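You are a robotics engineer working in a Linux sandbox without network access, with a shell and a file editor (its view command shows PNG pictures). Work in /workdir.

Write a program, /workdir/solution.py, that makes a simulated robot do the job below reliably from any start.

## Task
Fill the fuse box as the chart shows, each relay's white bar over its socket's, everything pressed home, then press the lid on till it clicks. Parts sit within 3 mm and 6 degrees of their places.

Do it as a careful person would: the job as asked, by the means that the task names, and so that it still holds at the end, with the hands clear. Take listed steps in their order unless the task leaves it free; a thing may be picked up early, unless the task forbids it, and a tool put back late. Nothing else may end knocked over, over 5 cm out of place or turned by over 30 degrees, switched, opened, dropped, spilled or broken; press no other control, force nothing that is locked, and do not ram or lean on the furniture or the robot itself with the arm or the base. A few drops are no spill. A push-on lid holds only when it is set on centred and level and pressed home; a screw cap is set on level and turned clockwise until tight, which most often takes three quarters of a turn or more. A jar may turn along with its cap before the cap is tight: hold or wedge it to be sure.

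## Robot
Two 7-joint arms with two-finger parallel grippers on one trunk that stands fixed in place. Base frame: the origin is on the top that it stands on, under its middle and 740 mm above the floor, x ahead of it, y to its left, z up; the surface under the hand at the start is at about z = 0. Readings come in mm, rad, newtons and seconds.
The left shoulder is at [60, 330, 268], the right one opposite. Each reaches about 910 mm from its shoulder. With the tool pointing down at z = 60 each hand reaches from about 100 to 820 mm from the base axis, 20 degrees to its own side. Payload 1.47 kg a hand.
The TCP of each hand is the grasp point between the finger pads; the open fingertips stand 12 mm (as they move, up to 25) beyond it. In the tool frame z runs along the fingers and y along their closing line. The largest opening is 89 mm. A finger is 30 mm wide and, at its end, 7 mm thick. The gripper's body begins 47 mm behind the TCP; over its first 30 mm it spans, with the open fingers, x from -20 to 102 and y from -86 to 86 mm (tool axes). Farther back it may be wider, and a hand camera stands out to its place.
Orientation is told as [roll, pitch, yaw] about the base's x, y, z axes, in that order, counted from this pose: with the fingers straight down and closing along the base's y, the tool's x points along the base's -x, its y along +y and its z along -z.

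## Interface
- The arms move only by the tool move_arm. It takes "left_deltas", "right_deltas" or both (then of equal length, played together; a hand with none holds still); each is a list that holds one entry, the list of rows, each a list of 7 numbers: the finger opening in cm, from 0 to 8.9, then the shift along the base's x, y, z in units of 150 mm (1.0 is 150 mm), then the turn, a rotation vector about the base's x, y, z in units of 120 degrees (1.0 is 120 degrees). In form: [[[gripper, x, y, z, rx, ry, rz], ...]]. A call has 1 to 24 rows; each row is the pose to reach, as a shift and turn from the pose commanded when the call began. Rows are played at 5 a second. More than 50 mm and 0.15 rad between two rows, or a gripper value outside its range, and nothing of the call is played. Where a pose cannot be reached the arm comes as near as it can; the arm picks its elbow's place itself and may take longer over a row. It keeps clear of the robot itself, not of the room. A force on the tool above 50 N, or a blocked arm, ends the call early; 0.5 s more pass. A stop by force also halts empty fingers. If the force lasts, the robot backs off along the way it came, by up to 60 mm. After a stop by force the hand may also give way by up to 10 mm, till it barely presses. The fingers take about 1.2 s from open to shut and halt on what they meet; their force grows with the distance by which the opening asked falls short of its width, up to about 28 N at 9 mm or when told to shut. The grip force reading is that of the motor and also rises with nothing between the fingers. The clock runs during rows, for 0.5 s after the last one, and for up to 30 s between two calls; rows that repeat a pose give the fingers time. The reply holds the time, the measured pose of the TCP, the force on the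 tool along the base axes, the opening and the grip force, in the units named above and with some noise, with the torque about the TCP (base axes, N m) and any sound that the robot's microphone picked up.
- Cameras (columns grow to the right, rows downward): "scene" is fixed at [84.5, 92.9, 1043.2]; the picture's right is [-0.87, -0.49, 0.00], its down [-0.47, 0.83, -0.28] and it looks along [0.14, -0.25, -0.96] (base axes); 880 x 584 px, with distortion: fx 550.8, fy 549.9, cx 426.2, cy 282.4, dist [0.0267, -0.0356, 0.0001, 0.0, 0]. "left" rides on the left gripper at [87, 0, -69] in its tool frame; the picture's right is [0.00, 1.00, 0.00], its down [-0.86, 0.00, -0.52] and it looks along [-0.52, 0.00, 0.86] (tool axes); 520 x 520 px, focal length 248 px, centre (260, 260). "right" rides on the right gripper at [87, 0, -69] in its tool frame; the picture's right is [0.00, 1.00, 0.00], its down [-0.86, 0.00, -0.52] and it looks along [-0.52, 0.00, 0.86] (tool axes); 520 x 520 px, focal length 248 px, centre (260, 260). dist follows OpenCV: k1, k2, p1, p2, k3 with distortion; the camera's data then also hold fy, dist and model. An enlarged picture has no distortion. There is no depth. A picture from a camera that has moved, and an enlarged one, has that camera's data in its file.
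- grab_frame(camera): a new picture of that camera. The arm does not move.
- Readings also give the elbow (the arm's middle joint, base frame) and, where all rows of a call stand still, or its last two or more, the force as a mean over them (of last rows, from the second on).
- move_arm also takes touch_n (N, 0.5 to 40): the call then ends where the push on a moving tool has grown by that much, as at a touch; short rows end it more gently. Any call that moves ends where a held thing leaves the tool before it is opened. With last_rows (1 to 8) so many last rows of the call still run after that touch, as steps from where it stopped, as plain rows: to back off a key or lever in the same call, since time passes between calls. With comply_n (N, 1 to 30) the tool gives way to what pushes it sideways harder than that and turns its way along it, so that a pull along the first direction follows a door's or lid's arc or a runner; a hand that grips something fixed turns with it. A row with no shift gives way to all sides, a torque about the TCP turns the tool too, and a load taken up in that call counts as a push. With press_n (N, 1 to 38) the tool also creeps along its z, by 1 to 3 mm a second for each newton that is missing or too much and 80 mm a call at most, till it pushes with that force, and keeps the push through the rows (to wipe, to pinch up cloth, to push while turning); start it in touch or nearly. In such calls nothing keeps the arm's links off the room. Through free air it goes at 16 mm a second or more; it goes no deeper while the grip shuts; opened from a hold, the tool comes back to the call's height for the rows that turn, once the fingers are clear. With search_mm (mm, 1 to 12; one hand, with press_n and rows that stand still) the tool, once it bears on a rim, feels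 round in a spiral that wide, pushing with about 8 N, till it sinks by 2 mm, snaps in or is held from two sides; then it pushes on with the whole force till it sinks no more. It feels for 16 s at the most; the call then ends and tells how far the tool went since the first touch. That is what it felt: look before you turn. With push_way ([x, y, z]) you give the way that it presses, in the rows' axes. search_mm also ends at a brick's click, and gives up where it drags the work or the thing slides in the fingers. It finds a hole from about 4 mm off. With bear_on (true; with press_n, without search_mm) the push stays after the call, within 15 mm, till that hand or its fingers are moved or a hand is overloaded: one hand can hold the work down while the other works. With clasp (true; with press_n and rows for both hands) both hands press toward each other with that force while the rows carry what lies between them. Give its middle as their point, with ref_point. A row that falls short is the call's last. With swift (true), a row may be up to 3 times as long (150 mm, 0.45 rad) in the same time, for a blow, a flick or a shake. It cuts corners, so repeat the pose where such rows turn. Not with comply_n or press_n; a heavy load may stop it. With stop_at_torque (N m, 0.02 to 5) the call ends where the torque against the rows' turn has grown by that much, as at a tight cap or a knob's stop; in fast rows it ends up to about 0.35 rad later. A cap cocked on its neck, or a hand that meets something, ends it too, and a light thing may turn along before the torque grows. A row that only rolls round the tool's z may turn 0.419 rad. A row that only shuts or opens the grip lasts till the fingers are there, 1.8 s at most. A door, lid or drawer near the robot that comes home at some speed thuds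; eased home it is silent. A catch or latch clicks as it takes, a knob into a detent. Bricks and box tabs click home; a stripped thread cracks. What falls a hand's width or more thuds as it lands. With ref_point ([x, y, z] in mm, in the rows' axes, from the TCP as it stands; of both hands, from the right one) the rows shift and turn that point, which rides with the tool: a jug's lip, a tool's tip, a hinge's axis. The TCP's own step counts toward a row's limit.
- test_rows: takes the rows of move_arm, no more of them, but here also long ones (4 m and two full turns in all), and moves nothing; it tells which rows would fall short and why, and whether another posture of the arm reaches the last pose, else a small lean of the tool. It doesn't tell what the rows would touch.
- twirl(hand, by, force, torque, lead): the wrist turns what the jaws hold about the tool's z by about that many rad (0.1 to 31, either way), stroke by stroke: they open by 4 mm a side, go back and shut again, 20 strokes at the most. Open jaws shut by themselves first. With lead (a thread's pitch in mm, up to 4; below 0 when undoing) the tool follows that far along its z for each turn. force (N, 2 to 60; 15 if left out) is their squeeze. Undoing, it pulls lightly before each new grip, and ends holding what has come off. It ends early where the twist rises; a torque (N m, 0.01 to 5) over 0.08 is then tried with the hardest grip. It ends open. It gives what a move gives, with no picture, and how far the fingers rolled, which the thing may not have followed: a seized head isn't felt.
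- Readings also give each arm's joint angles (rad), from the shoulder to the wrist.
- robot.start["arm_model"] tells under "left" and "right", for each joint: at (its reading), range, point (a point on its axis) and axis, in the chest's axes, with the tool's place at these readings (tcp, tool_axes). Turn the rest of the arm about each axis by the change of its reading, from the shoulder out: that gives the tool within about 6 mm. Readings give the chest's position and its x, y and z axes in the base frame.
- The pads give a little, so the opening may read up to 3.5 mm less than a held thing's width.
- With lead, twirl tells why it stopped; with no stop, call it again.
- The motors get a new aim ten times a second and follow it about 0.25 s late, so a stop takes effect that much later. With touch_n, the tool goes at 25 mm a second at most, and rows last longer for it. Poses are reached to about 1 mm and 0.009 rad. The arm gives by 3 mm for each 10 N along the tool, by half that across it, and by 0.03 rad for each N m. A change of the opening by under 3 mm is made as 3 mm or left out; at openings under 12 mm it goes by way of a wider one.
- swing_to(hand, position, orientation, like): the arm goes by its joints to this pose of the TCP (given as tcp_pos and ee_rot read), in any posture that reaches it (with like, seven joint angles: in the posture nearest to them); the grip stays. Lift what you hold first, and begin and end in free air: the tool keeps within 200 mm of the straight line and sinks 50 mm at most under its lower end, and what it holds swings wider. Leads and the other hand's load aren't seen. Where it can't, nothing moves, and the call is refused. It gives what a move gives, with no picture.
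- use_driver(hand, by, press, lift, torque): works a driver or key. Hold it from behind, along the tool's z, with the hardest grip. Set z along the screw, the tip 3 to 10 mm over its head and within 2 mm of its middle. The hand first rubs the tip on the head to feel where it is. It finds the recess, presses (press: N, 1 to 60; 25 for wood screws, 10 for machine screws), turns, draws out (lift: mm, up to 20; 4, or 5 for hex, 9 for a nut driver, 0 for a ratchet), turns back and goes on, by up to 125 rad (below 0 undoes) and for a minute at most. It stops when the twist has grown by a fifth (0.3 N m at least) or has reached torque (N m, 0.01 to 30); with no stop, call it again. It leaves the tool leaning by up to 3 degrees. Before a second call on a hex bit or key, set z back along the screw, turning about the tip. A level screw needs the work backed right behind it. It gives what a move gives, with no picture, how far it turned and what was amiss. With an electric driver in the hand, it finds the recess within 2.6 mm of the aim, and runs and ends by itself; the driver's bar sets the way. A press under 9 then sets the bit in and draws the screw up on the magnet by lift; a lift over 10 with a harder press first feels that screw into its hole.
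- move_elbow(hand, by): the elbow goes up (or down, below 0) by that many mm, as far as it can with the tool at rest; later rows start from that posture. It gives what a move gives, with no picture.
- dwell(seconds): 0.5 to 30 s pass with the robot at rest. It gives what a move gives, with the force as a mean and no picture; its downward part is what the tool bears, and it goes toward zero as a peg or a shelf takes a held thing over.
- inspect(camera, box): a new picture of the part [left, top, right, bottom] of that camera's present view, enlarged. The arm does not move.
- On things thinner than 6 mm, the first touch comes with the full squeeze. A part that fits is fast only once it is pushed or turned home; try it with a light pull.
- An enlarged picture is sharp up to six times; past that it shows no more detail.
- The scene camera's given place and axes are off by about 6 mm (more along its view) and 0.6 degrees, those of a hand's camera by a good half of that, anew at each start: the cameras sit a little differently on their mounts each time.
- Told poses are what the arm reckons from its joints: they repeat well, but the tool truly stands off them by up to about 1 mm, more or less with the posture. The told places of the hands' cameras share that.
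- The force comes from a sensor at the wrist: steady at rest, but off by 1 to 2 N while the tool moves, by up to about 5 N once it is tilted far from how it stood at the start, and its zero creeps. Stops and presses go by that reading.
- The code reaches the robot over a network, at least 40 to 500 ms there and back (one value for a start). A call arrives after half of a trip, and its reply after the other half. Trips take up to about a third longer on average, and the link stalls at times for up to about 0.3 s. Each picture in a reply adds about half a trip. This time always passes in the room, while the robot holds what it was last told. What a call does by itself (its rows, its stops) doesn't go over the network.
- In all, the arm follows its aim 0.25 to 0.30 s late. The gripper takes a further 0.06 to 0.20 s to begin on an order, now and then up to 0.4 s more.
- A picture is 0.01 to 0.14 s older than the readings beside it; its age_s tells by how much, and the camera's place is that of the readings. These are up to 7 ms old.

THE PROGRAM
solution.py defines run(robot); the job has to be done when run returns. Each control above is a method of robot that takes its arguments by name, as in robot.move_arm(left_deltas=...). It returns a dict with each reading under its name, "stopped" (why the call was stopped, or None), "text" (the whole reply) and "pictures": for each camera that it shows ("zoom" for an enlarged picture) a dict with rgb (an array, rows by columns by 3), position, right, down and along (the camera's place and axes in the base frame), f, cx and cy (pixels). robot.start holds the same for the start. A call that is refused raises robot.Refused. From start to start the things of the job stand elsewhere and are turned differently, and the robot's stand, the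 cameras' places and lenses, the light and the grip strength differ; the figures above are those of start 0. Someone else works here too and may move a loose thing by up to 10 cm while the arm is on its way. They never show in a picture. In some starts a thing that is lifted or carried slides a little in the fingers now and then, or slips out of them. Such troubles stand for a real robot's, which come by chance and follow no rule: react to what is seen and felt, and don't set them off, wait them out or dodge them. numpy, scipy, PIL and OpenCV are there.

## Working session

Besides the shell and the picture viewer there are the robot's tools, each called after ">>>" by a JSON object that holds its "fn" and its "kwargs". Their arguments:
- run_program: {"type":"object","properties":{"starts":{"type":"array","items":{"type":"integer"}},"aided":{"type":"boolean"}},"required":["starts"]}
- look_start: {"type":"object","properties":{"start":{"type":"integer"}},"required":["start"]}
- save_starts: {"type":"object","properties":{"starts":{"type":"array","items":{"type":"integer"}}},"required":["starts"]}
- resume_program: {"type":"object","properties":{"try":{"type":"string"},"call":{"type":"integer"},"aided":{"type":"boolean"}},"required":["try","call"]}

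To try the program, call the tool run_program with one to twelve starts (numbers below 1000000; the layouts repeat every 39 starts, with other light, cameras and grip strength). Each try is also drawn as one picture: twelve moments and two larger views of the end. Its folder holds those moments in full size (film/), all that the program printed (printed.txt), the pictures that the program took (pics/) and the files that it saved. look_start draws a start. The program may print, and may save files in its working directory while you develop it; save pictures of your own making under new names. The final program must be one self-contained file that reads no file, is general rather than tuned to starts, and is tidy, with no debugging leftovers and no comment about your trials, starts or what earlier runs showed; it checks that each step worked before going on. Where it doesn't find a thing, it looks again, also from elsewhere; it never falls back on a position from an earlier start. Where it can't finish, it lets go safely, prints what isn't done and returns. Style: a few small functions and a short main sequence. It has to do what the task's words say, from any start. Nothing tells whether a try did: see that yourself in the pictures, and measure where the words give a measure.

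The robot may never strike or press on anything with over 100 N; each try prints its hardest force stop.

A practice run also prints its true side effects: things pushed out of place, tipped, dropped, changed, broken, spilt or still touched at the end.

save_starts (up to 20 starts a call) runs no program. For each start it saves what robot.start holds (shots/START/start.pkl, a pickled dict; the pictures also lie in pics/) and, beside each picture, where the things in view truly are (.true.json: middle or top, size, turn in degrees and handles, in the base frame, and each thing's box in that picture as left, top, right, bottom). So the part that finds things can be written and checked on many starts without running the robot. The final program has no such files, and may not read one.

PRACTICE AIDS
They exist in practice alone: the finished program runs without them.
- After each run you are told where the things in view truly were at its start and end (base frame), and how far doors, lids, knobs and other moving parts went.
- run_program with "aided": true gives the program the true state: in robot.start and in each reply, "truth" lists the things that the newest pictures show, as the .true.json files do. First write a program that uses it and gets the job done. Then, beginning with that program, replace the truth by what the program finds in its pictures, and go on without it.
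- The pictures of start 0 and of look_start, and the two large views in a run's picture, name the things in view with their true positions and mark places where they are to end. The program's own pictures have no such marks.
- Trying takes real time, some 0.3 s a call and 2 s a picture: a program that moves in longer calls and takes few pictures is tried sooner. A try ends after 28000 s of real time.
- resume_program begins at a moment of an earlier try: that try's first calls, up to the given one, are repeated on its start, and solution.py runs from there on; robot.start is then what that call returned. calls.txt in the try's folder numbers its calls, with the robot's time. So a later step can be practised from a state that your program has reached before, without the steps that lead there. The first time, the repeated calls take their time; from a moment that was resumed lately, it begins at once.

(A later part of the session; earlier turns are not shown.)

```bash
cd /workdir && cat src/e_plan.py src/f_acts.py
```

```text
# -------------------------------------------------------- choosing a grasp

TIP = fingertip(29)
# Heights on a part's body: up to where the first hand's pads reach, and down to where the second's.
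FOOT_GRIP, HEAD_GRIP = 8, 10.5
# How far the tool stands back to look at what it will grip, and how high it is when the arm swings.
STAND_OFF, TRAVEL_HEIGHT = 65, 160


def grasp(approach, closing, point):
    """The tool's pose with the middle of its fingertips at a point."""
    return backed(pose(point, np.array([np.cross(closing, approach), closing, approach]).T), TIP)


def sides(shape):
    return [Y, -Y] if shape is FUSE else [Y, -Y, X, -X]


def head_grasps(part, depth=8):
    """Grasps from which a part can be plugged in."""
    return [part.frame @ grasp(-Z, side, depth * Z) for side in sides(part.shape)]


def foot_grasps(part):
    """Grasps that leave a part's head free for the other hand."""
    depth = min(part.shape.high[0, 0], 6)
    return [part.frame @ tool for side in sides(part.shape) for tool in [grasp(Z, side, FOOT_GRIP * Z)] + [
        grasp(way, side, depth * way + (FOOT_GRIP - 15) * Z) for way in (np.cross(side, Z), np.cross(Z, side))]]


def rough_grasps(part):
    """Grasps of any turn and lean, good enough to take a part to a better place."""
    points, tools = place(part.frame, part.shape.points), []
    for yaw, lean, slide in itertools.product(range(0, 360, 15), (0, 15, -15, 30, -30), (0, 7, -7, 13, -13)):
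        tool = pose(middle(part)) @ turn(Z, yaw) @ turn(Y, lean) @ DOWN @ pose((slide, 0, 4 - TIP))
        across = points @ tool[:3, 1]
        tools.append(pose(((across.max() + across.min()) / 2 - tool[:3, 3] @ tool[:3, 1]) * tool[:3, 1]) @ tool)
    return tools


def off_bench(tool):
    """The tool, raised as far as it must be to keep its fingertips off the bench."""
    return raised(tool, max(0, 0.7 - place(tool, grid([-15, 15], [-22, 22], TIP))[:, 2].min()))


def way_down(tool):
    """The poses by which the tool comes to a grasp."""
    near = backed(tool, STAND_OFF)
    return [raised(near, max(0, TRAVEL_HEIGHT - near[2, 3])), near, tool]


def clearance(tool, openings, things):
    """The least room between the things and the gripper, on its way in and as it shuts."""
    points = np.vstack([place(backed(tool, back), gripper(openings[0]).points) for back in (0, 25)]
                       + [place(tool, gripper(openings[1]).points)])
    return min([thing.distance(points).min() for thing in things] + [points[:, 2].min() + 5])


def rate_grasp(bench, part, tool, kind):
    """A plan for a grasp, with the opening that suits it and a cost for its risks."""
    tool = off_bench(tool)
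    local = place(inv(tool) @ part.frame, np.vstack([part.shape.points, part.shape.skin]))
    body = local[len(part.shape.points):]
    width, covered = np.ptp(local[:, 1]), np.mean((np.abs(body[:, 0]) < 15) & (body[:, 2] < TIP))
    plan = SimpleNamespace(part=part, tool=tool, kind=kind, width=width, cost=np.inf)
    if tool[2, 2] < -0.55 and covered > 0.2:
        plan.cost = bench.doubts(tool)
        plan.cost += {"plug": 0, "pass": 2, "shift": 14 + 8 * (1 - covered) + (width - 28) / 2.5}[kind] + 12 * (1 + tool[2, 2])
    return plan


def add_room(bench, plan):
    """Choose how wide the fingers open, and add to the cost as far as they are hemmed in."""
    things = bench.obstacles(but=plan.part)
    risks = []
    for play in (6.5, 4.5, 3):
        room = clearance(plan.tool, (round(plan.width + 2 * play), round(plan.width)), things)
        risks.append((max(0, 4 - room) ** 2 + 0.35 * (6.5 - play) ** 2 if room > -1.5 else np.inf, round(plan.width + 2 * play)))
        if not -5 < room < 4:
            break
    plan.cost, plan.opening = plan.cost + min(risks)[0], min(risks)[1]


def seats(bench, held):
    """Each empty socket for a held part, with a tool pose that seats the part in it."""
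    return [(slot, slot.frame @ turn(Z, yaw) @ inv(held.frame)) for slot in bench.empty
            for yaw in ((0, 180) if held.shape is FUSE else (0,)) if (slot.shape, slot.colour) == (held.shape, held.colour)]


def add_hand(bench, plan):
    """Choose the arm that reaches a grasp best, and the socket too if it is to plug the part in."""
    costs = [hand.postures([way_down(plan.tool)])[0][0] for hand in bench.hands]
    if plan.kind == "plug":
        held = Thing(plan.part.shape, inv(plan.tool) @ plan.part.frame, plan.part.colour)
        ways = [way_down(tool) for _, tool in seats(bench, held)]
        costs = [cost + hand.postures(ways)[0].min() / 2 if ways else np.inf for cost, hand in zip(costs, bench.hands)]
    plan.cost, plan.hand = plan.cost + min(costs), bench.hands[np.argmin(costs)]


def best_plan(bench, parts):
    """The least risky way to take up one of the parts. Plans are worked out only as far as they stay in the lead."""
    plans = [rate_grasp(bench, part, tool, kind) for part in parts
             for kind, tools in (("plug", head_grasps(part)), ("pass", foot_grasps(part))) for tool in tools]
    best = None
    for rough in (False, True):
        if rough and (best is None or best.cost > 20):
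            plans = [rate_grasp(bench, part, tool, "shift") for part in parts for tool in rough_grasps(part)]
        elif rough:
            break
        for plan in sorted(plans, key=lambda plan: plan.cost):
            for refine in (add_room, add_hand):
                if plan.cost < (best.cost - 2 if best else np.inf):
                    refine(bench, plan)
                else:
                    break
            else:
                best = plan if plan.cost < (best.cost if best else np.inf) else best
    if best is None:
        raise Setback("there is no way to grip " + " or ".join(map(title, parts)))
    return best


def title(part):
    return f"the {part.colour} {'fuse' if part.shape is FUSE else 'relay'}"


# ----------------------------------------------------------- moving parts

def bar_turn(view, relay):
    """The quarter turn after which a relay's white bar lies where the picture shows it."""
    turns = [turn(Z, yaw) for yaw in (0, 90, 180, 270)]
    points = place(relay.frame @ np.array(turns), grid([9.6, 10.2, 10.8], np.linspace(-7, 7, 8), 25.6))
    return turns[np.argmax(np.median(view.sample(view.rgb, points).min(2), 1))]


def look_again(bench, plan):
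    """From just above a grasp, find its part anew."""
    old = plan.part
    bench.loose.remove(old)
    part = examine(bench, plan.hand, middle(old), old.colour, [old.shape])
    if part is None:
        bench.mirages.append((old.colour, middle(old)))
        raise Setback(f"{title(old)} is no longer where it was seen")
    bench.loose.append(part)
    return part


def approach(bench, parts):
    """Bring a hand over one of the parts; returns a plan that a close look bears out."""
    plan = best_plan(bench, parts)
    for _ in range(3):
        hand, (high, near, _) = plan.hand, way_down(plan.tool)
        bench.last_place = middle(plan.part)
        bench.failed_grasps.append(plan.tool)
        hand.go(high, near, plan.tool)
        if not hand.can_glide(near, plan.tool):
            raise Setback(f"the {hand.name} arm can't get down to {title(plan.part)}")
        hand.asked = plan.opening
        hand.glide((near, 25))
        part = look_again(bench, plan)
        bench.failed_grasps.pop()
        plan = best_plan(bench, [part])
        step = offset(near, backed(plan.tool, STAND_OFF))
        if plan.hand is hand and np.linalg.norm(step[:3]) < 20 and np.linalg.norm(step[3:]) < 0.3:
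            return plan
        hand.glide((high, 30))
    raise Setback(f"{title(plan.part)} looks different each time")


def pick(bench, plan):
    hand, part, (high, near, tool) = plan.hand, plan.part, way_down(plan.tool)
    bench.failed_grasps.append(tool)
    hand.asked = plan.opening
    hand.glide((backed(tool, 45), 20))
    hand.glide((tool, 8), touch_n=6)
    hand.check_at(tool, 2.5)
    width = hand.grip(0)
    if not (24 < width < plan.width + 2 if plan.kind == "shift" else abs(width - plan.width) < 2.5):
        hand.grip(plan.opening)
        raise Setback(f"the fingers shut to {width:.1f} mm on {title(part)}")
    bench.loose.remove(part)
    hand.take(part, hand.tool)
    hand.glide((near, 15), (high, 30))
    bench.failed_grasps.pop()


def set_down(bench, hand):
    """Lay the held part on a free spot of the bench."""
    spots = grid(np.arange(120, 480, 20), np.arange(-300, 301, 20), 10)
    room = np.min([thing.distance(spots) for thing in bench.obstacles()], 0)
    costs = 3 * np.maximum(75 - room, 0) + np.linalg.norm(spots - (400, 0, 0), axis=1) / 6
    tools = []
    for spot, yaw in itertools.product(spots[np.argsort(costs)[:9:4]], range(0, 360, 45)):
        tool = turn(Z, yaw) @ hand.level
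        points = place(tool @ hand.held.frame, hand.held.shape.points)
        tools.append(off_bench(pose(np.r_[spot[:2] - points.mean(0)[:2], -points[:, 2].min()]) @ tool))
    opening = min(89, round(hand.opening + 14))
    costs = hand.postures([way_down(tool) for tool in tools])[0]
    costs += [max(0, 8 - clearance(tool, (opening, opening), bench.obstacles())) * 3 for tool in tools]
    high, near, tool = way_down(tools[np.argmin(costs)])
    hand.go(high, near, tool)
    hand.glide((backed(tool, 25), 25))
    hand.glide((raised(tool, -0.5), 6), touch_n=3)
    bench.loose.append(hand.load)
    hand.let_go(opening)
    hand.glide((near, 15), (high, 30))


def find_in_hand(hand, view):
    """Correct a held part's pose and colour by a picture; it may have slid or turned between the pads."""
    held, tool, centre, blank = hand.held, hand.tool, pose(hand.held.shape.centre), 0 * view.rgb[..., 0]
    ray = unit((tool @ held.frame)[:3, 3] - view.eye[:3, 3])
    frames = [moved(tool @ held.frame @ centre, np.r_[slide * ray, np.radians(angle) * tool[:3, 1]]) @ inv(centre)
              for angle in range(-25, 26, 5) for slide in (-6, -3, 0, 3, 6)]
    leads = [Thing(held.shape, tool @ held.frame)] + match(held.shape, frames, view, 9, cell=0.5)[:5]
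    part = best_of(judged(fit(lead, [view], (1.5, 1, 0.7, 0.5), FREE / 5), view, blank, (), 0.4) for lead in leads)
    if part.clarity < 0.45:
        raise Setback(f"{title(held)} does not show clearly in the {hand.name} hand")
    if held.shape is RELAY:
        part.frame = part.frame @ bar_turn(view, part)
        fit(part, [view], (0.7, 0.5), FREE / 5)
    held.frame, held.colour = inv(tool) @ part.frame, colour_at(view, tints(view), view.faces(part)[0]) or held.colour


def meeting(bench, giver):
    """Tool poses in which one hand offers its part and the other takes it by the head."""
    taker, held, options = giver.other, giver.held, []
    lean = np.degrees(np.arccos(np.clip(-held.frame[2, 2], -1, 1))) / 2
    for spot, heading, yaw, side in itertools.product(((380, 0, 180), (310, 0, 200)), (0, 25, -25), (90, -90), sides(held.shape)):
        offer = turn(Z, heading) @ turn(X, -giver.side * lean) @ turn(Z, yaw) @ DOWN
        offer = pose(spot - (offer @ held.frame)[:3, 3]) @ offer
        take = offer @ held.frame @ grasp(-Z, side, HEAD_GRIP * Z)
        if (take[1, 2] * giver.side > 0.3 and abs(take[:3, 1] @ offer[:3, 1]) > 0.7
                and np.linalg.norm((take @ CAMERA - offer @ CAMERA)[:3, 3]) > 110):
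            options.append((offer, take, abs(heading) / 15 + (380 - spot[0]) / 70))
    offers, takes, costs = zip(*options)
    costs = costs + giver.postures([[offer] for offer in offers])[0] + taker.postures(
        [[backed(take, 120), take] for take in takes])[0]
    return options[np.argmin(costs)][:2]


def nearest(tools, tool):
    return min(tools, key=lambda other: np.linalg.norm(offset(tool, other)[3:]))


def hand_over(bench, giver):
    """Pass a part to the other hand, which takes it by the head."""
    taker, (offer, take) = giver.other, meeting(bench, giver)
    giver.go(offer)
    taker.go(backed(take, 120), take, alone=True)
    taker.asked = 42
    taker.glide((backed(take, STAND_OFF), 25))
    find_in_hand(giver, taker.look(middle(giver.load), 75))
    for depth in np.arange(HEAD_GRIP - 2, 17, 0.5):
        take = nearest(head_grasps(giver.load, depth), take)
        if clearance(take, (29, 29), [Thing(gripper(29), giver.tool)]) > 2.4:
            break
    taker.glide((backed(take, 25), 20))
    taker.glide((take, 8), touch_n=8)
    if abs(taker.grip(0) - giver.opening) > 2.5:
        raise Setback(f"the {taker.name} hand did not get hold of {title(giver.held)}")
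    taker.take(giver.load, DOWN)
    giver.let_go(44)
    giver.glide((backed(giver.tool, 40), 15), (backed(giver.tool, 120), 30))
    return taker


def box_as_seen(bench, hand, point):
    """The correction that takes the box's known place to where a hand's camera sees it just now."""
    view = hand.look(point, 210)
    others = bench.seated + ([hand.load] if hand.held else [])
    box = fit(Thing(BOX, bench.box.frame), [view], (3, 2, 1.2, 0.8), np.array([3, 3, 2, 0.004, 0.004, 0.02]), others)
    return box.frame @ inv(bench.box.frame)


def line_up(bench, hand):
    """Bring the held part over a socket for it; returns the socket and the tool pose that seats the part."""
    for _ in range(2):
        options = seats(bench, hand.held)
        if not options:
            break
        slot, tool = options[np.argmin(hand.postures([way_down(tool) for _, tool in options])[0])]
        seat, (high, near, _) = tool @ hand.held.frame, way_down(tool)
        if np.linalg.norm(offset(hand.tool, near)[:2]) > 20 or hand.tool[2, 3] > near[2, 3] + 5:
            hand.go(high, near, tool)
        hand.glide((raised(tool, 45), 25))
        find_in_hand(hand, hand.look(place(hand.load.frame, 4 * Z), 60))
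        exact = box_as_seen(bench, hand, seat[:3, 3] + 20 * Z) @ seat @ inv(hand.held.frame)
        if (hand.held.colour == slot.colour and np.linalg.norm(offset(tool, exact)[3:]) < 0.45
                and clearance(exact, (37, 29), [bench.box, *bench.seated]) > 1):
            return slot, exact
        hand.glide((raised(high, 10), 30))
    raise Setback(f"{title(hand.held)} can't be lined up with a socket")


def push_in(hand, tool):
    """Lower the held part into the socket below it, feeling for the slots if it lands beside them.
    Tells whether it snapped home."""
    hand.glide((raised(tool, 28), 10), (raised(tool, 15), 7))
    hand.glide((raised(tool, 7), 2), touch_n=6)
    snapped = hand.press(20) if hand.tool[2, 3] - tool[2, 3] < 9.3 else hand.press(20, search_mm=4.5)
    if not snapped and hand.tool[2, 3] - tool[2, 3] > 7.5:
        raise Setback(f"{title(hand.held)} did not go into its socket")
    return snapped


def press_home(hand, slot):
    """Press on the part in a socket with shut fingers, and feel whether it is all the way in."""
    home = nearest(head_grasps(slot, slot.shape.high[:, 2].max()), hand.tool)
    hand.grip(0)
    for force in (28, 36):
        hand.glide((raised(home, 12), 15))
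        hand.glide((raised(home, -4), 3), touch_n=5)
        if hand.tool[2, 3] < home[2, 3] - 2.5:
            break
        if hand.press(force) or hand.tool[2, 3] < home[2, 3] + 1.2:
            return hand.glide((raised(home, 30), 15))
    raise Setback(f"{title(slot)} is not home in its socket")


def plug_in(bench, hand):
    """Set the held part into its socket and press it home."""
    slot, tool = line_up(bench, hand)
    snapped = push_in(hand, tool)
    bench.last_place = middle(slot)
    hand.let_go(round(hand.opening + 9))
    hand.glide((raised(tool, 45), 15))
    if not snapped:
        press_home(hand, slot)
    bench.empty.remove(slot)
    bench.seated.append(slot)
    hand.glide((way_down(tool)[0], 30))


def place_next(bench, shape):
    """Take one part of a shape a step nearer to its socket."""
    survey(bench)
    wanted = [slot.colour for slot in bench.empty if slot.shape is shape]
    parts = [part for part in bench.loose if part.shape is shape and part.colour in wanted]
    if not parts:
        raise Setback("a part is not to be found")
    plan = approach(bench, parts)
    pick(bench, plan)
    if plan.kind == "shift":
        set_down(bench, plan.hand)
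    else:
        plug_in(bench, hand_over(bench, plan.hand) if plan.kind == "pass" else plan.hand)


# ---------------------------------------------------------------- the lid

def find_lid(bench):
    """Look at the lid from near by, and search the bench if it isn't where it was."""
    views = []
    for distance, headings in ((330, range(0, 360, 45)), (480, [0, 45, -45]), (480, [90, -90])):
        hand = glance(bench.hands, place(bench.lid.frame, 50 * Z), distance, headings, 20)
        views += [hand.look()] if hand else []
        lid = locate(LID, views, [bench.box, bench.holder])
        if lid:
            bench.lid = lid
            return
    raise Setback("the lid is not to be seen")


def lid_ways(bench):
    """For each grasp on the lid's handle and either way round: the tool's poses from the lid to the box."""
    for side, lean, yaw in itertools.product((X, -X), (0, 15, -15, 28, -28), (0, 180)):
        grip = pose((LID_TOP + 1 + 15 * np.sin(np.radians(abs(lean)))) * Z) @ turn(X, lean) @ grasp(-Z, side, 0 * Z)
        pick_up, seat = bench.lid.frame @ grip, bench.box.frame @ pose(LID_SEAT * Z) @ turn(Z, yaw) @ grip
        up, over = raised(pick_up, 100), raised(seat, 100 - LID_SEAT)
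        out, back = (pose((np.clip(tool[0, 3], 290, 310) - tool[0, 3]) * X) @ tool for tool in (up, over))
        if np.linalg.norm(offset(out, back)[3:]) < 2.2:
            yield abs(lean) / 4, [up, pick_up, up, out, moved(out, offset(out, back) / 2), back, over, seat]


def close_lid(bench):
    """Take the lid by its handle, set it on the box and press till it clicks."""
    find_lid(bench)
    costs, ways = zip(*lid_ways(bench))
    options = [(cost + extra, hand, way) for hand in bench.hands
               for cost, extra, way in zip(hand.postures(ways)[0], costs, ways)]
    cost, hand, way = min(options, key=lambda option: option[0] + bench.doubts(option[2][1]))
    grip, seat = inv(bench.lid.frame) @ way[1], way[-1] @ inv(way[1]) @ bench.lid.frame
    hand.other.retire()
    hand.go(raised(way[-1], 90))
    seat = box_as_seen(bench, hand, place(bench.box.frame, 40 * Z)) @ seat
    bench.failed_grasps.append(way[1])
    hand.go(*way)
    hand.asked = 40
    hand.glide((raised(way[1], 60), 25))
    view = hand.look()
    lid = fit(match(LID, [bench.lid.frame], view, 16, cell=1.5)[0], [view], (5, 3, 2, 1.2))
    if edge_hits(lid, [view], 1.5).mean() < 0.4:
        raise Setback("the lid is no longer where it was seen")
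    hand.glide((raised(lid.frame @ grip, 35), 20))
    hand.glide((lid.frame @ grip, 8), touch_n=6)
    hand.check_at(lid.frame @ grip, 2.5)
    if abs(hand.grip(0) - 12) > 3:
        raise Setback("the fingers missed the lid's handle")
    hand.take(lid, hand.tool)
    hand.glide((way[2], 20), *((tool, 30) for tool in way[3:-1]))
    hand.glide((raised(way[-1], 58), 15))
    lid = fit(hand.load, [hand.look()], (6, 4, 2.5, 1.5, 1), FREE / 5)
    hand.take(lid, hand.level)
    tool = seat @ inv(hand.held.frame)
    hand.glide((raised(tool, 56), 10), (raised(tool, 30), 10))
    hand.glide((raised(tool, -1), 3), touch_n=6)
    clicked = hand.press(32, push_way=[0, 0, -1])
    hand.let_go(40)
    hand.glide((raised(tool, 80), 20))
    bench.lid = Thing(LID, seat)
    if not clicked:
        raise Setback("the lid did not click")


# ----------------------------------------------------------- the whole job

def recover(bench):
    """Bring both hands up and empty, wherever a setback left them."""
    for hand in sorted(bench.hands, key=lambda hand: hand.held is not None):
        if hand.held:
            hand.grip(0)
        elif hand.asked == 0 and hand.opening > 3:
            hand.grip(hand.opening + 12)
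        if hand.tool[2, 3] < TRAVEL_HEIGHT - 10 or hand.other.held:
            high, near, _ = way_down(hand.tool)
            hand.glide((near, 15), (high, 30))
        if hand.held:
            set_down(bench, hand)


def persist(bench, step, *arguments, tries=6):
    """Run a step, anew after each setback; tells whether it worked."""
    for _ in range(tries):
        try:
            recover(bench)
            step(bench, *arguments)
            return True
        except Setback as setback:
            print("Setback:", setback)
    return False


def fill_sockets(bench, shape):
    for _ in range(25):
        if not any(slot.shape is shape for slot in bench.empty) or not persist(bench, place_next, shape):
            break


def clear_hands(bench):
    for hand in bench.hands:
        hand.retire()


def run(robot):
    cv2.setNumThreads(1)
    bench = Bench(robot)
    left_over = ["everything"]
    if persist(bench, get_bearings):
        fill_sockets(bench, RELAY)
        fill_sockets(bench, FUSE)
        left_over = [title(slot) for slot in bench.empty]
        if left_over or not persist(bench, close_lid):
            left_over.append("the lid")
    persist(bench, clear_hands)
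    print("Not done: " + ", ".join(left_over) if left_over else "The box is filled and closed.")
```

```bash
cd /workdir && cat src/x_dev.py src/x_lidonly.py off.py tools.py mont.py; ls; ls runs
```

```text
# ---- development hooks (not part of the final program)
import warnings; warnings.simplefilter('ignore')
import time as _time, pickle as _pickle, traceback as _tb
np.set_printoptions(precision=1, suppress=True, linewidth=190)
_log = open('trace.txt', 'w'); _B = SimpleNamespace(b=None, n=0, calls=0, truth=[], views=[])
def T(*a): print(f"[{_B.calls} {_B.b.reading['clock']:.0f}s]", *a, file=_log, flush=True)
_print = print
def print(*a, **k):
    _print(*a, **k)
    if 'file' not in k: T('PRINT', *a)
def _ang(f): return np.degrees(Rotation.from_matrix(f[:3, :3]).as_euler('ZYX'))
_ask = Bench.ask
def ask(self, control, **a):
    _B.b = self; _B.calls += 1
    try: r = _ask(self, control, **a)
    except Setback as e:
        _B.calls -= 1; T('  refused', control, a.get('hand'), a.get('position') and np.array(a['position']), 'from', [h.tool[:3, 3] for h in self.hands], str(e)[-60:]); raise
    if r.get('truth'): _B.truth = r['truth']
    if r.get('pictures'): _B.n += 1
    if control == 'move_arm' and (len(a) > 1 or r['stopped'] or 'heard' in r['text']) and not ('left_deltas' in a and 'right_deltas' in a):
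        h = 'left' if 'left_deltas' in a else 'right'
        extra = [l for l in r['text'].split('\n') if not l.startswith(('left', 'right', 'clock', 'chest')) and 'stopped' not in l]
        T(' move', h, {k: v for k, v in a.items() if 'deltas' not in k}, np.array(r[h + '_tcp_pos']), 'F', np.array(r[h + '_wrist_force']), 'open', r[h + '_opening'], (r['stopped'] or '').split('): ')[-1][:40], [e[-40:] for e in extra])
    elif r.get('stopped') or 'heard' in r['text']: T(' ', control, r['stopped'], [l for l in r['text'].split('\n') if 'heard' in l])
    return r
Bench.ask = ask
_look = Hand.look
def look(self, *a):
    v = _look(self, *a)
    if v: v.n = _B.calls; v.truth = _B.truth; _B.view = v
    return v
Hand.look = look
def _draw(v, things, tag, others=()):
    im = np.uint8(v.rgb[:, :, ::-1]).copy()
    for t in things:
        p = place(t.frame, t.shape.points); p = p[v.shows(p, (t, *others))]
        for x, y in v.pixels(p): cv2.circle(im, (int(x * 16), int(y * 16)), 14, (0, 0, 255), -1, cv2.LINE_AA, 4)
    cv2.putText(im, f'{v.n} {tag}', (4, 18), 0, 0.65, (0, 255, 255), 2); cv2.imwrite(f'o{v.n:04d}_{tag.split()[0]}.jpg', im, [1, 85])
def _keep(v, **k):
    _pickle.dump(dict(rgb=np.uint8(v.rgb), told=v.told, focal=v.focal, centre=v.centre, mount=v.hand.mount, grey=v.hand.grey, truth=v.truth,
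        tools=[h.tool for h in (v.hand, v.hand.other)], open=[v.hand.opening, v.hand.other.opening], **k), open(f'k{v.n:04d}.pkl', 'wb'))
def _err(shape, frame):
    c = place(frame, (0, 0, 4.45 if shape is FUSE else 6.65))
    t = min(_B.truth, key=lambda t: np.linalg.norm(t['centre'] - c), default=None)
    return f"vs {t['name']} {c - t['centre']} tilt {t.get('tilt')}" if t else ''
def _wrap(name, after):
    f = globals()[name]
    def g(*a, **k):
        t0 = _time.process_time(); r = f(*a, **k); after(r, _time.process_time() - t0, *a); return r
    globals()[name] = g
def _rec(p, dt, view, labels, colour, shapes, spot, supports, others):
    T('  recognise', title(p), middle(p), _ang(p.frame), f'merit {p.merit:.0f} {p.clarity:.2f} {dt:.1f}s', _err(p.shape, p.frame) if p.merit > 20 else '')
    _draw(view, [p], f'rec {colour} {p.merit:.0f} {p.clarity:.2f}', supports)
    if 20 < p.merit and p.clarity < 0.7: _keep(view, colour=colour, spot=spot, box=_B.b.box.frame, holder=_B.b.holder.frame)
_wrap('recognise', _rec)
_wrap('best_plan', lambda p, dt, *a: T('plan', title(p.part), p.kind, p.hand.name, p.tool[:3, 3], _ang(p.tool @ DOWN), f'open {p.opening} w {p.width:.1f} cost {p.cost:.1f} {dt:.1f}s'))
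_wrap('calibrate', lambda f, dt, h, *a: T('calib', h.name, f[:3, 3], _ang(f), offset(np.eye(4), h.mount) * [1, 1, 1, 57, 57, 57]))
_wrap('read_chart', lambda s, dt, b: T('chart', [t.colour for t in s], b.chart.frame[:3, 3], 'lid', b.lid.frame[:2, 3]))
_wrap('find_lid', lambda r, dt, b: T('lid', b.lid.frame[:3, 3], _ang(b.lid.frame), f'{dt:.1f}s'))
_wrap('box_as_seen', lambda c, dt, b, h, p: T('  box corr', place(c, p) - p, _ang(c)))
_wrap('meeting', lambda r, dt, *a: T('  meeting', r[0][:3, 3], _ang(r[0] @ DOWN), _ang(r[1] @ DOWN), f'{dt:.1f}s'))
_fih = find_in_hand
def find_in_hand(hand, view):
    others = ()
    old = hand.held.frame; _keep(view, held=old, fuse=hand.held.shape is FUSE, own=hand is view.hand)
    try: return _fih(hand, view)
    finally:
        p = Thing(hand.held.shape, hand.tool @ hand.held.frame); judged(p, view, 0 * view.rgb[..., 0], others, 0.4)
        T('  in hand', hand.name, hand.held.frame[:3, 3], 'change', offset(old, hand.held.frame) * [1, 1, 1, 57, 57, 57], f'{p.clarity:.2f}', _err(p.shape, p.frame)); _draw(view, [p], f'held {p.clarity:.2f}')
_grip = Hand.grip
def grip(self, o):
    r = _grip(self, o)
    if o == 0: T(' grip', self.name, r, self.read('finger_force'), self.read('wrist_force'))
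    return r
Hand.grip = grip
_fit = fit
def fit(thing, views, reaches, doubt=LEVEL, others=()):
    old = thing.frame; r = _fit(thing, views, reaches, doubt, others)
    if thing.shape is LID and reaches[-1] < 2:
        T('  lid fit', r.frame[:3, 3], _ang(r.frame), 'change', offset(old, r.frame) * [1, 1, 1, 57, 57, 57], f'{edge_hits(r, views, 1.5).mean():.2f}', [(t['centre'], t['yaw']) for t in _B.truth if 'lid' in t['name']]); _draw(views[0], [r], 'lid'); _keep(views[0], lid=r.frame)
    return r
_run = run
def run(robot):
    t0 = _time.time()
    try: _run(robot)
    except Exception: print(_tb.format_exc()[-900:])
    print('real', round(_time.time() - t0), 'cpu', round(_time.process_time()))

def fill_sockets(bench, shape):
    if shape is RELAY:
        survey(bench); T('MISSING', [c for _, c in bench.missing()])
        _pickle.dump(dict(box=bench.box.frame, holder=bench.holder.frame, lid=bench.lid.frame, chart=bench.chart.frame, parts=[(p.shape is FUSE, p.frame, p.colour) for p in bench.loose]), open('world.pkl', 'wb'))
    bench.empty = []
"""offline helpers"""
import pickle,sys,glob,time,types,numpy as np,cv2
np.set_printoptions(precision=2,suppress=True,linewidth=170)
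def lib(*names):
    m=types.ModuleType('lib'); 
    for n in names: exec(compile(open(f'/workdir/src/{n}.py').read(),f'/workdir/src/{n}.py','exec'),m.__dict__)
    return m
class FH:
    def __init__(s,name): s.name=name; s.mount=np.eye(4); s.grey=np.ones(3)
def mkview(L,e,hands):
    feet=L.robot_feet([(60,330,268),(60,-330,268)],0)
    v=L.View(e['pic'],hands[e['hand']],[L.Thing(L.gripper(e['open'][1]),e['other']),feet])
    v.covers.append(L.Thing(L.gripper(e['open'][0]),v.told@L.inv(L.CAMERA)))
    v.tag=e['tag']
    return v
def draw(L,v,things,size=520,others=(),col=(0,0,255)):
    im=cv2.resize(np.uint8(v.rgb[:,:,::-1]),(size,size),interpolation=cv2.INTER_CUBIC); s=size/len(v.rgb)
    for t in things:
        p=L.place(t.frame,t.shape.points); p=p[v.shows(p,(t,*others))]
        for x,y in (v.pixels(p)+.5)*s-.5: cv2.circle(im,(int(x*16),int(y*16)),12,col,-1,cv2.LINE_AA,4)
    cv2.putText(im,getattr(v,'tag',''),(4,14),0,0.5,(0,255,255),1)
    return im
def sheet(ims,cols,out='/workdir/v/a.jpg'):
    ims=list(ims)
    while len(ims)%cols: ims.append(ims[0]*0)
    cv2.imwrite(out,np.vstack([np.hstack(ims[i:i+cols]) for i in range(0,len(ims),cols)]),[1,92])

def load(L,f):
    d=pickle.load(open(f,'rb')); H={n:FH(n) for n in ('left','right')}
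    for n in H: H[n].mount=d['mounts'][n]
    V=[mkview(L,e,H) for e in d['log']]
    import tools; st=tools.start(0); A=[L.Arm(st['arm_model'][n],L.pose(st['chest position'])) for n in ('left','right')]
    for v,e in zip(V,d['log']):
        for k,n in enumerate(('left','right')):
            m=13 if n==e['hand'] else 21; v.covers.append(L.Balls(A[k].balls(e['q'][k][None])[0,:m],L.RADII[:m]+5))
    for v in V[:2]: v.hand.grey=np.median(v.rgb[v.bench_mask()],0)
    box=L.Thing(L.BOX,d['boxes']['left']); hol=L.fit(L.Thing(L.HOLDER,d['things']['holder']),[v for v in V if v.tag=='survey'],(8,5,3,2))
    lid=L.Thing(L.LID,d['things']['lid']); chart=L.Thing(L.CHART,d['things']['chart'])
    T=[t for t in d['truth'] if 'blade' in t['name'] or 'relay' in t['name']]
    return d,V,box,hol,lid,chart,T
def truthR(L,t): return L.turn(L.Z,t['yaw'])@L.turn(L.Y,t.get('tilt',0))
DATA=[f for f in sorted(glob.glob('/workdir/runs/008*/data.pkl')+glob.glob('/workdir/runs/011*/data.pkl')) if __import__('os').path.getsize(f)>1e6 and '008_start6' not in f]
cv2.setNumThreads(1)

def shapes_for(L,c): return [L.RELAY] if c=='black' else [L.FUSE,L.RELAY] if c in ('yellow','blue') else [L.FUSE]
def tcol(t): return {'lamp':'black','flasher':'yellow','horn':'blue'}.get(t['name'].split()[0],t['name'].split()[0])

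def kept(L,f):
    k=pickle.load(open(f,'rb')); h=FH('x'); h.mount=k['mount']; h.grey=k['grey']
    v=L.View.__new__(L.View); v.rgb=np.float32(k['rgb']); v.hand=h; v.told=k['told']; v.focal=k['focal']; v.centre=k['centre']
    v.covers=[L.Thing(L.gripper(round(k['open'][1])),k['tools'][1]),L.robot_feet([(60,330,268),(60,-330,268)],0),L.Thing(L.gripper(round(k['open'][0])),v.told@L.inv(L.CAMERA))]
    v.tag=f.split('/')[-2][:11].replace('start','')+' '+f[-8:-4]
    return k,v
def draw2(L,v,t,others=(),crop=None,size=520):
    im=cv2.resize(np.uint8(v.rgb[:,:,::-1]),(1040,1040),interpolation=cv2.INTER_CUBIC); p=(v.pixels(v.edges(t,others,1)[0])+.5)*2-.5
    for x,y in p: cv2.circle(im,(int(x*16),int(y*16)),20,(0,0,255),-1,cv2.LINE_AA,4)
    c=(p.max(0)+p.min(0))/2; r=int(np.ptp(p,axis=0).max()/2+25); im=cv2.getRectSubPix(im,(2*r,2*r),tuple(map(float,c))); im=cv2.resize(im,(size,size),interpolation=cv2.INTER_AREA)
    cv2.putText(im,getattr(v,'tag',''),(4,14),0,0.5,(0,255,255),1); return im
import pickle, json, numpy as np, cv2
def start(s): return pickle.load(open(f'/workdir/shots/{s}/start.pkl','rb'))
def truth(s):
    out=[]
    for c in ('scene','left','right'):
        for t in json.load(open(f'/workdir/shots/{s}/pics/000_{c}.true.json'))['things']:
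            if not any(o['name']==t['name'] and np.linalg.norm(np.subtract(o['centre'],t['centre']))<2 for o in out): out.append(t)
    return out
import sys, cv2, numpy as np, os
def mont(files,out,cols=3,size=520,label=True):
    ims=[]
    for f in files:
        im=cv2.imread(f); s=size/max(im.shape[:2]); im=cv2.resize(im,None,fx=s,fy=s,interpolation=cv2.INTER_AREA if s<1 else cv2.INTER_CUBIC)
        if label: cv2.putText(im,os.path.basename(f)[:-4],(4,14),0,0.5,(0,255,255),1)
        ims.append(im)
    h=max(i.shape[0] for i in ims); w=max(i.shape[1] for i in ims)
    ims=[cv2.copyMakeBorder(i,0,h-i.shape[0],0,w-i.shape[1],0) for i in ims]
    while len(ims)%cols: ims.append(np.zeros_like(ims[0]))
    cv2.imwrite(out,np.vstack([np.hstack(ims[i:i+cols]) for i in range(0,len(ims),cols)]),[1,92])
if __name__=='__main__':
    mont(sys.argv[3:],'/workdir/v/a.jpg',int(sys.argv[1]),int(sys.argv[2]))
__pycache__
both.sh
box1.pkl
build.sh
dev.py
geo.py
geo1.pkl
kin.py
m1.py
m2.py
m3.py
measure.py
mont.py
off.py
pics
runs
shots
show.py
solution.py
src
start0
t1.py
t10.py
t11.py
t12.py
t13.py
t14.py
t2.py
t3.py
t4.py
t5.py
t6.py
t7.py
t8.py
t9.py
tools.py
v
002_start1
004_start1
005_start1
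006_start1
007_start0
007_start2
008_start0
008_start1
008_start2
008_start3
008_start4
008_start5
008_start6
008_start7
009_start4
010_start5
011_start0
011_start11
011_start19
011_start25
011_start29
011_start3
011_start30
011_start33
011_start37
011_start6
012_start1
012_start3
012_start7
013_start0
013_start17
013_start29
013_start8
```

```bash
cd /workdir && for s in 0 8 17 29; do echo == $s; grep -E "lid|PRINT|grip" runs/013_start$s/trace.txt | cut -c1-200 | head -14; ls runs/013_start$s | grep -E "lid" | tr '\n' ' '; done; python3 mont.py 3 480 $(ls runs/013_start*/o*_lid.jpg | awk 'NR%3==1' | head -6)
```

```text
== 0
[11 23s] chart ['black', 'yellow', 'black', 'blue', 'yellow', 'red', 'green', 'blue', 'orange', 'green', 'white'] [ 617.  -267.6  132. ] lid [ 175.1 -462.3]
[75 197s] lid [ 219.5 -417.4   -0. ] [-0.5 -0.   0. ] 0.7s
[81 217s]   lid fit [ 218.3 -417.8   -0. ] [-0.7 -0.   0. ] change [ 1.8 -0.4  0.   0.  -0.  -0.2] 0.50 [([174.0, -462.0, 39.0], 179.0)]
[84 223s]  grip right 0.0 22.2 [-0.1  0.2 -0.1]
[84 223s] PRINT Setback: the fingers missed the lid's handle
[87 230s] lid [ 175.4 -461.8   -0. ] [89.3 -0.  -0. ] 0.7s
[92 242s]   lid fit [ 174.3 -461.5   -1.6] [89.2 -0.  -0. ] change [ 1.4  0.2  0.  -0.   0.  -0.1] 0.82 [([174.0, -462.0, 39.0], 179.0)]
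[95 248s]  grip right 16.0 27.9 [-0.9  0.5  1.8]
[95 248s] PRINT Setback: the fingers missed the lid's handle
[99 255s] lid [ 174.1 -461.8   -0. ] [89.2 -0.  -0. ] 0.7s
[104 267s]   lid fit [ 174.8 -461.6    0.4] [89.2 -0.  -0. ] change [-0.8  0.2 -0.   0.  -0.   0. ] 0.73 [([174.0, -462.0, 39.0], 179.0)]
[107 272s]  grip right 16.0 27.6 [-0.1  0.2  0.3]
[107 272s] PRINT Setback: the fingers missed the lid's handle
[111 277s] lid [ 174.7 -461.4   -0. ] [89.5 -0.   0. ] 0.7s
o0081_lid.jpg o0092_lid.jpg o0104_lid.jpg o0116_lid.jpg o0128_lid.jpg o0140_lid.jpg == 8
[9 17s] chart ['black', 'yellow', 'black', 'blue', 'yellow', 'red', 'green', 'blue', 'orange', 'green', 'white'] [499.9  16.3 134.7] lid [ 148.5 -155.2]
[54 156s] lid [ 148.6 -152.7   -0. ] [75.2  0.   0. ] 0.7s
[60 170s]   lid fit [ 148.  -152.8   -0. ] [75.4  0.   0. ] change [-0.6 -0.1 -0.  -0.   0.   0.2] 0.85 [([149.0, -152.0, 39.0], 165.0)]
[63 175s]  grip left 16.1 27.7 [ 0.2 -0.3  0.6]
[63 175s] PRINT Setback: the fingers missed the lid's handle
[67 180s] lid [ 148.  -153.2    0. ] [75. -0. -0.] 0.7s
[72 187s]   lid fit [ 148.  -152.5   -0. ] [75.4 -0.  -0. ] change [ 0.   0.6 -0.   0.  -0.   0.4] 0.83 [([149.0, -153.0, 39.0], 165.0)]
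[75 192s]  grip left 16.1 27.7 [ 0.2 -0.1  1.5]
[75 192s] PRINT Setback: the fingers missed the lid's handle
[79 196s] lid [ 148.2 -152.4   -0. ] [75.2  0.  -0. ] 0.8s
[84 204s]   lid fit [ 149.3 -150.7    1.1] [75.2  0.  -0. ] change [-0.2  0.5  0.  -0.   0.   0. ] 0.67 [([149.0, -152.0, 39.0], 165.0)]
[87 208s]  grip left 16.1 27.8 [-0.1 -0.3  0.2]
[87 208s] PRINT Setback: the fingers missed the lid's handle
[91 213s] lid [ 148.4 -151.3   -0. ] [75.  0.  0.] 0.8s
o0060_lid.jpg o0072_lid.jpg o0084_lid.jpg o0096_lid.jpg o0108_lid.jpg o0120_lid.jpg == 17
[9 19s] chart ['black', 'yellow', 'black', 'blue', 'yellow', 'red', 'green', 'blue', 'orange', 'green', 'white'] [570.   80.9 136.1] lid [ 172.  -153.8]
[50 157s] lid [ 171.2 -157.     0. ] [57.9 -0.   0. ] 0.8s
[56 171s]   lid fit [ 172.2 -158.1   -1.6] [57.5 -0.   0. ] change [-0.3  1.6 -0.  -0.  -0.  -0.5] 0.85 [([173.0, -157.0, 39.0], 148.0)]
[59 176s]  grip left 16.0 28.0 [ 0.2 -0.3  0.2]
[59 176s] PRINT Setback: the fingers missed the lid's handle
[63 181s] lid [ 170.5 -158.7   -0. ] [57.1  0.  -0. ] 0.7s
[68 190s]   lid fit [ 172.6 -157.6    0.8] [57.8 -0.  -0. ] change [ 0.2  0.5 -0.   0.   0.   0.7] 0.61 [([172.0, -158.0, 39.0], 148.0)]
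[71 195s]  grip left 16.0 27.4 [-0.1  0.3  0. ]
[71 195s] PRINT Setback: the fingers missed the lid's handle
[75 200s] lid [ 171.8 -158.2   -0. ] [58.1 -0.   0. ] 0.7s
[80 208s]   lid fit [ 171.2 -159.2   -0. ] [57.8 -0.   0. ] change [-0.7 -1.1 -0.  -0.   0.  -0.3] 0.68 [([172.0, -157.0, 39.0], 148.0)]
[83 213s]  grip left 16.0 28.0 [ 0.  -0.8  0.1]
[83 213s] PRINT Setback: the fingers missed the lid's handle
[87 218s] lid [ 170.6 -159.8   -0. ] [58.1 -0.   0. ] 0.8s
o0056_lid.jpg o0068_lid.jpg o0080_lid.jpg o0092_lid.jpg o0104_lid.jpg o0116_lid.jpg == 29
[9 18s] chart ['black', 'yellow', 'black', 'blue', 'yellow', 'red', 'green', 'blue', 'orange', 'green', 'white'] [ 549.2 -223.6  131. ] lid [ 284.5 -401. ]
[57 148s] lid [ 286.4 -400.6   -0. ] [20.1 -0.  -0. ] 1.0s
[62 154s]   lid fit [ 286.1 -400.8   -0. ] [20. -0. -0.] change [-0.3 -0.3 -0.  -0.  -0.  -0.1] 0.80 [([286.0, -400.0, 39.0], -70.0)]
[65 159s]  grip right 15.8 27.6 [-0.2  0.2 -0.2]
[65 159s] PRINT Setback: the fingers missed the lid's handle
[69 163s] lid [ 289.1 -407.5    0. ] [ 5.4  0.  -0. ] 0.7s
[74 169s]   lid fit [ 279.1 -404.3   -3.1] [ 5.2  0.  -0. ] change [ 2.4 -0.8 -0.   0.   0.  -0.2] 0.28 [([286.0, -400.0, 39.0], -70.0)]
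[74 169s] PRINT Setback: the lid is no longer where it was seen
[77 172s] lid [ 284.7 -401.2   -0. ] [20.2 -0.   0. ] 0.8s
[82 181s]   lid fit [ 285.6 -401.2   -0.8] [19.9 -0.   0. ] change [-0.9  0.7 -0.   0.  -0.  -0.3] 0.91 [([286.0, -400.0, 39.0], -70.0)]
[85 186s]  grip right 15.8 27.9 [-0.9  0.5  0.2]
[85 186s] PRINT Setback: the fingers missed the lid's handle
[89 190s] lid [ 285.9 -401.    -0. ] [19.5 -0.  -0. ] 0.8s
[95 202s]   lid fit [ 285.  -400.8    0. ] [20.  0. -0.] change [ 0.5  0.8 -0.   0.   0.   0.5] 0.88 [([285.0, -400.0, 39.0], -70.0)]
o0062_lid.jpg o0074_lid.jpg o0082_lid.jpg o0095_lid.jpg o0108_lid.jpg o0120_lid.jpg 
```

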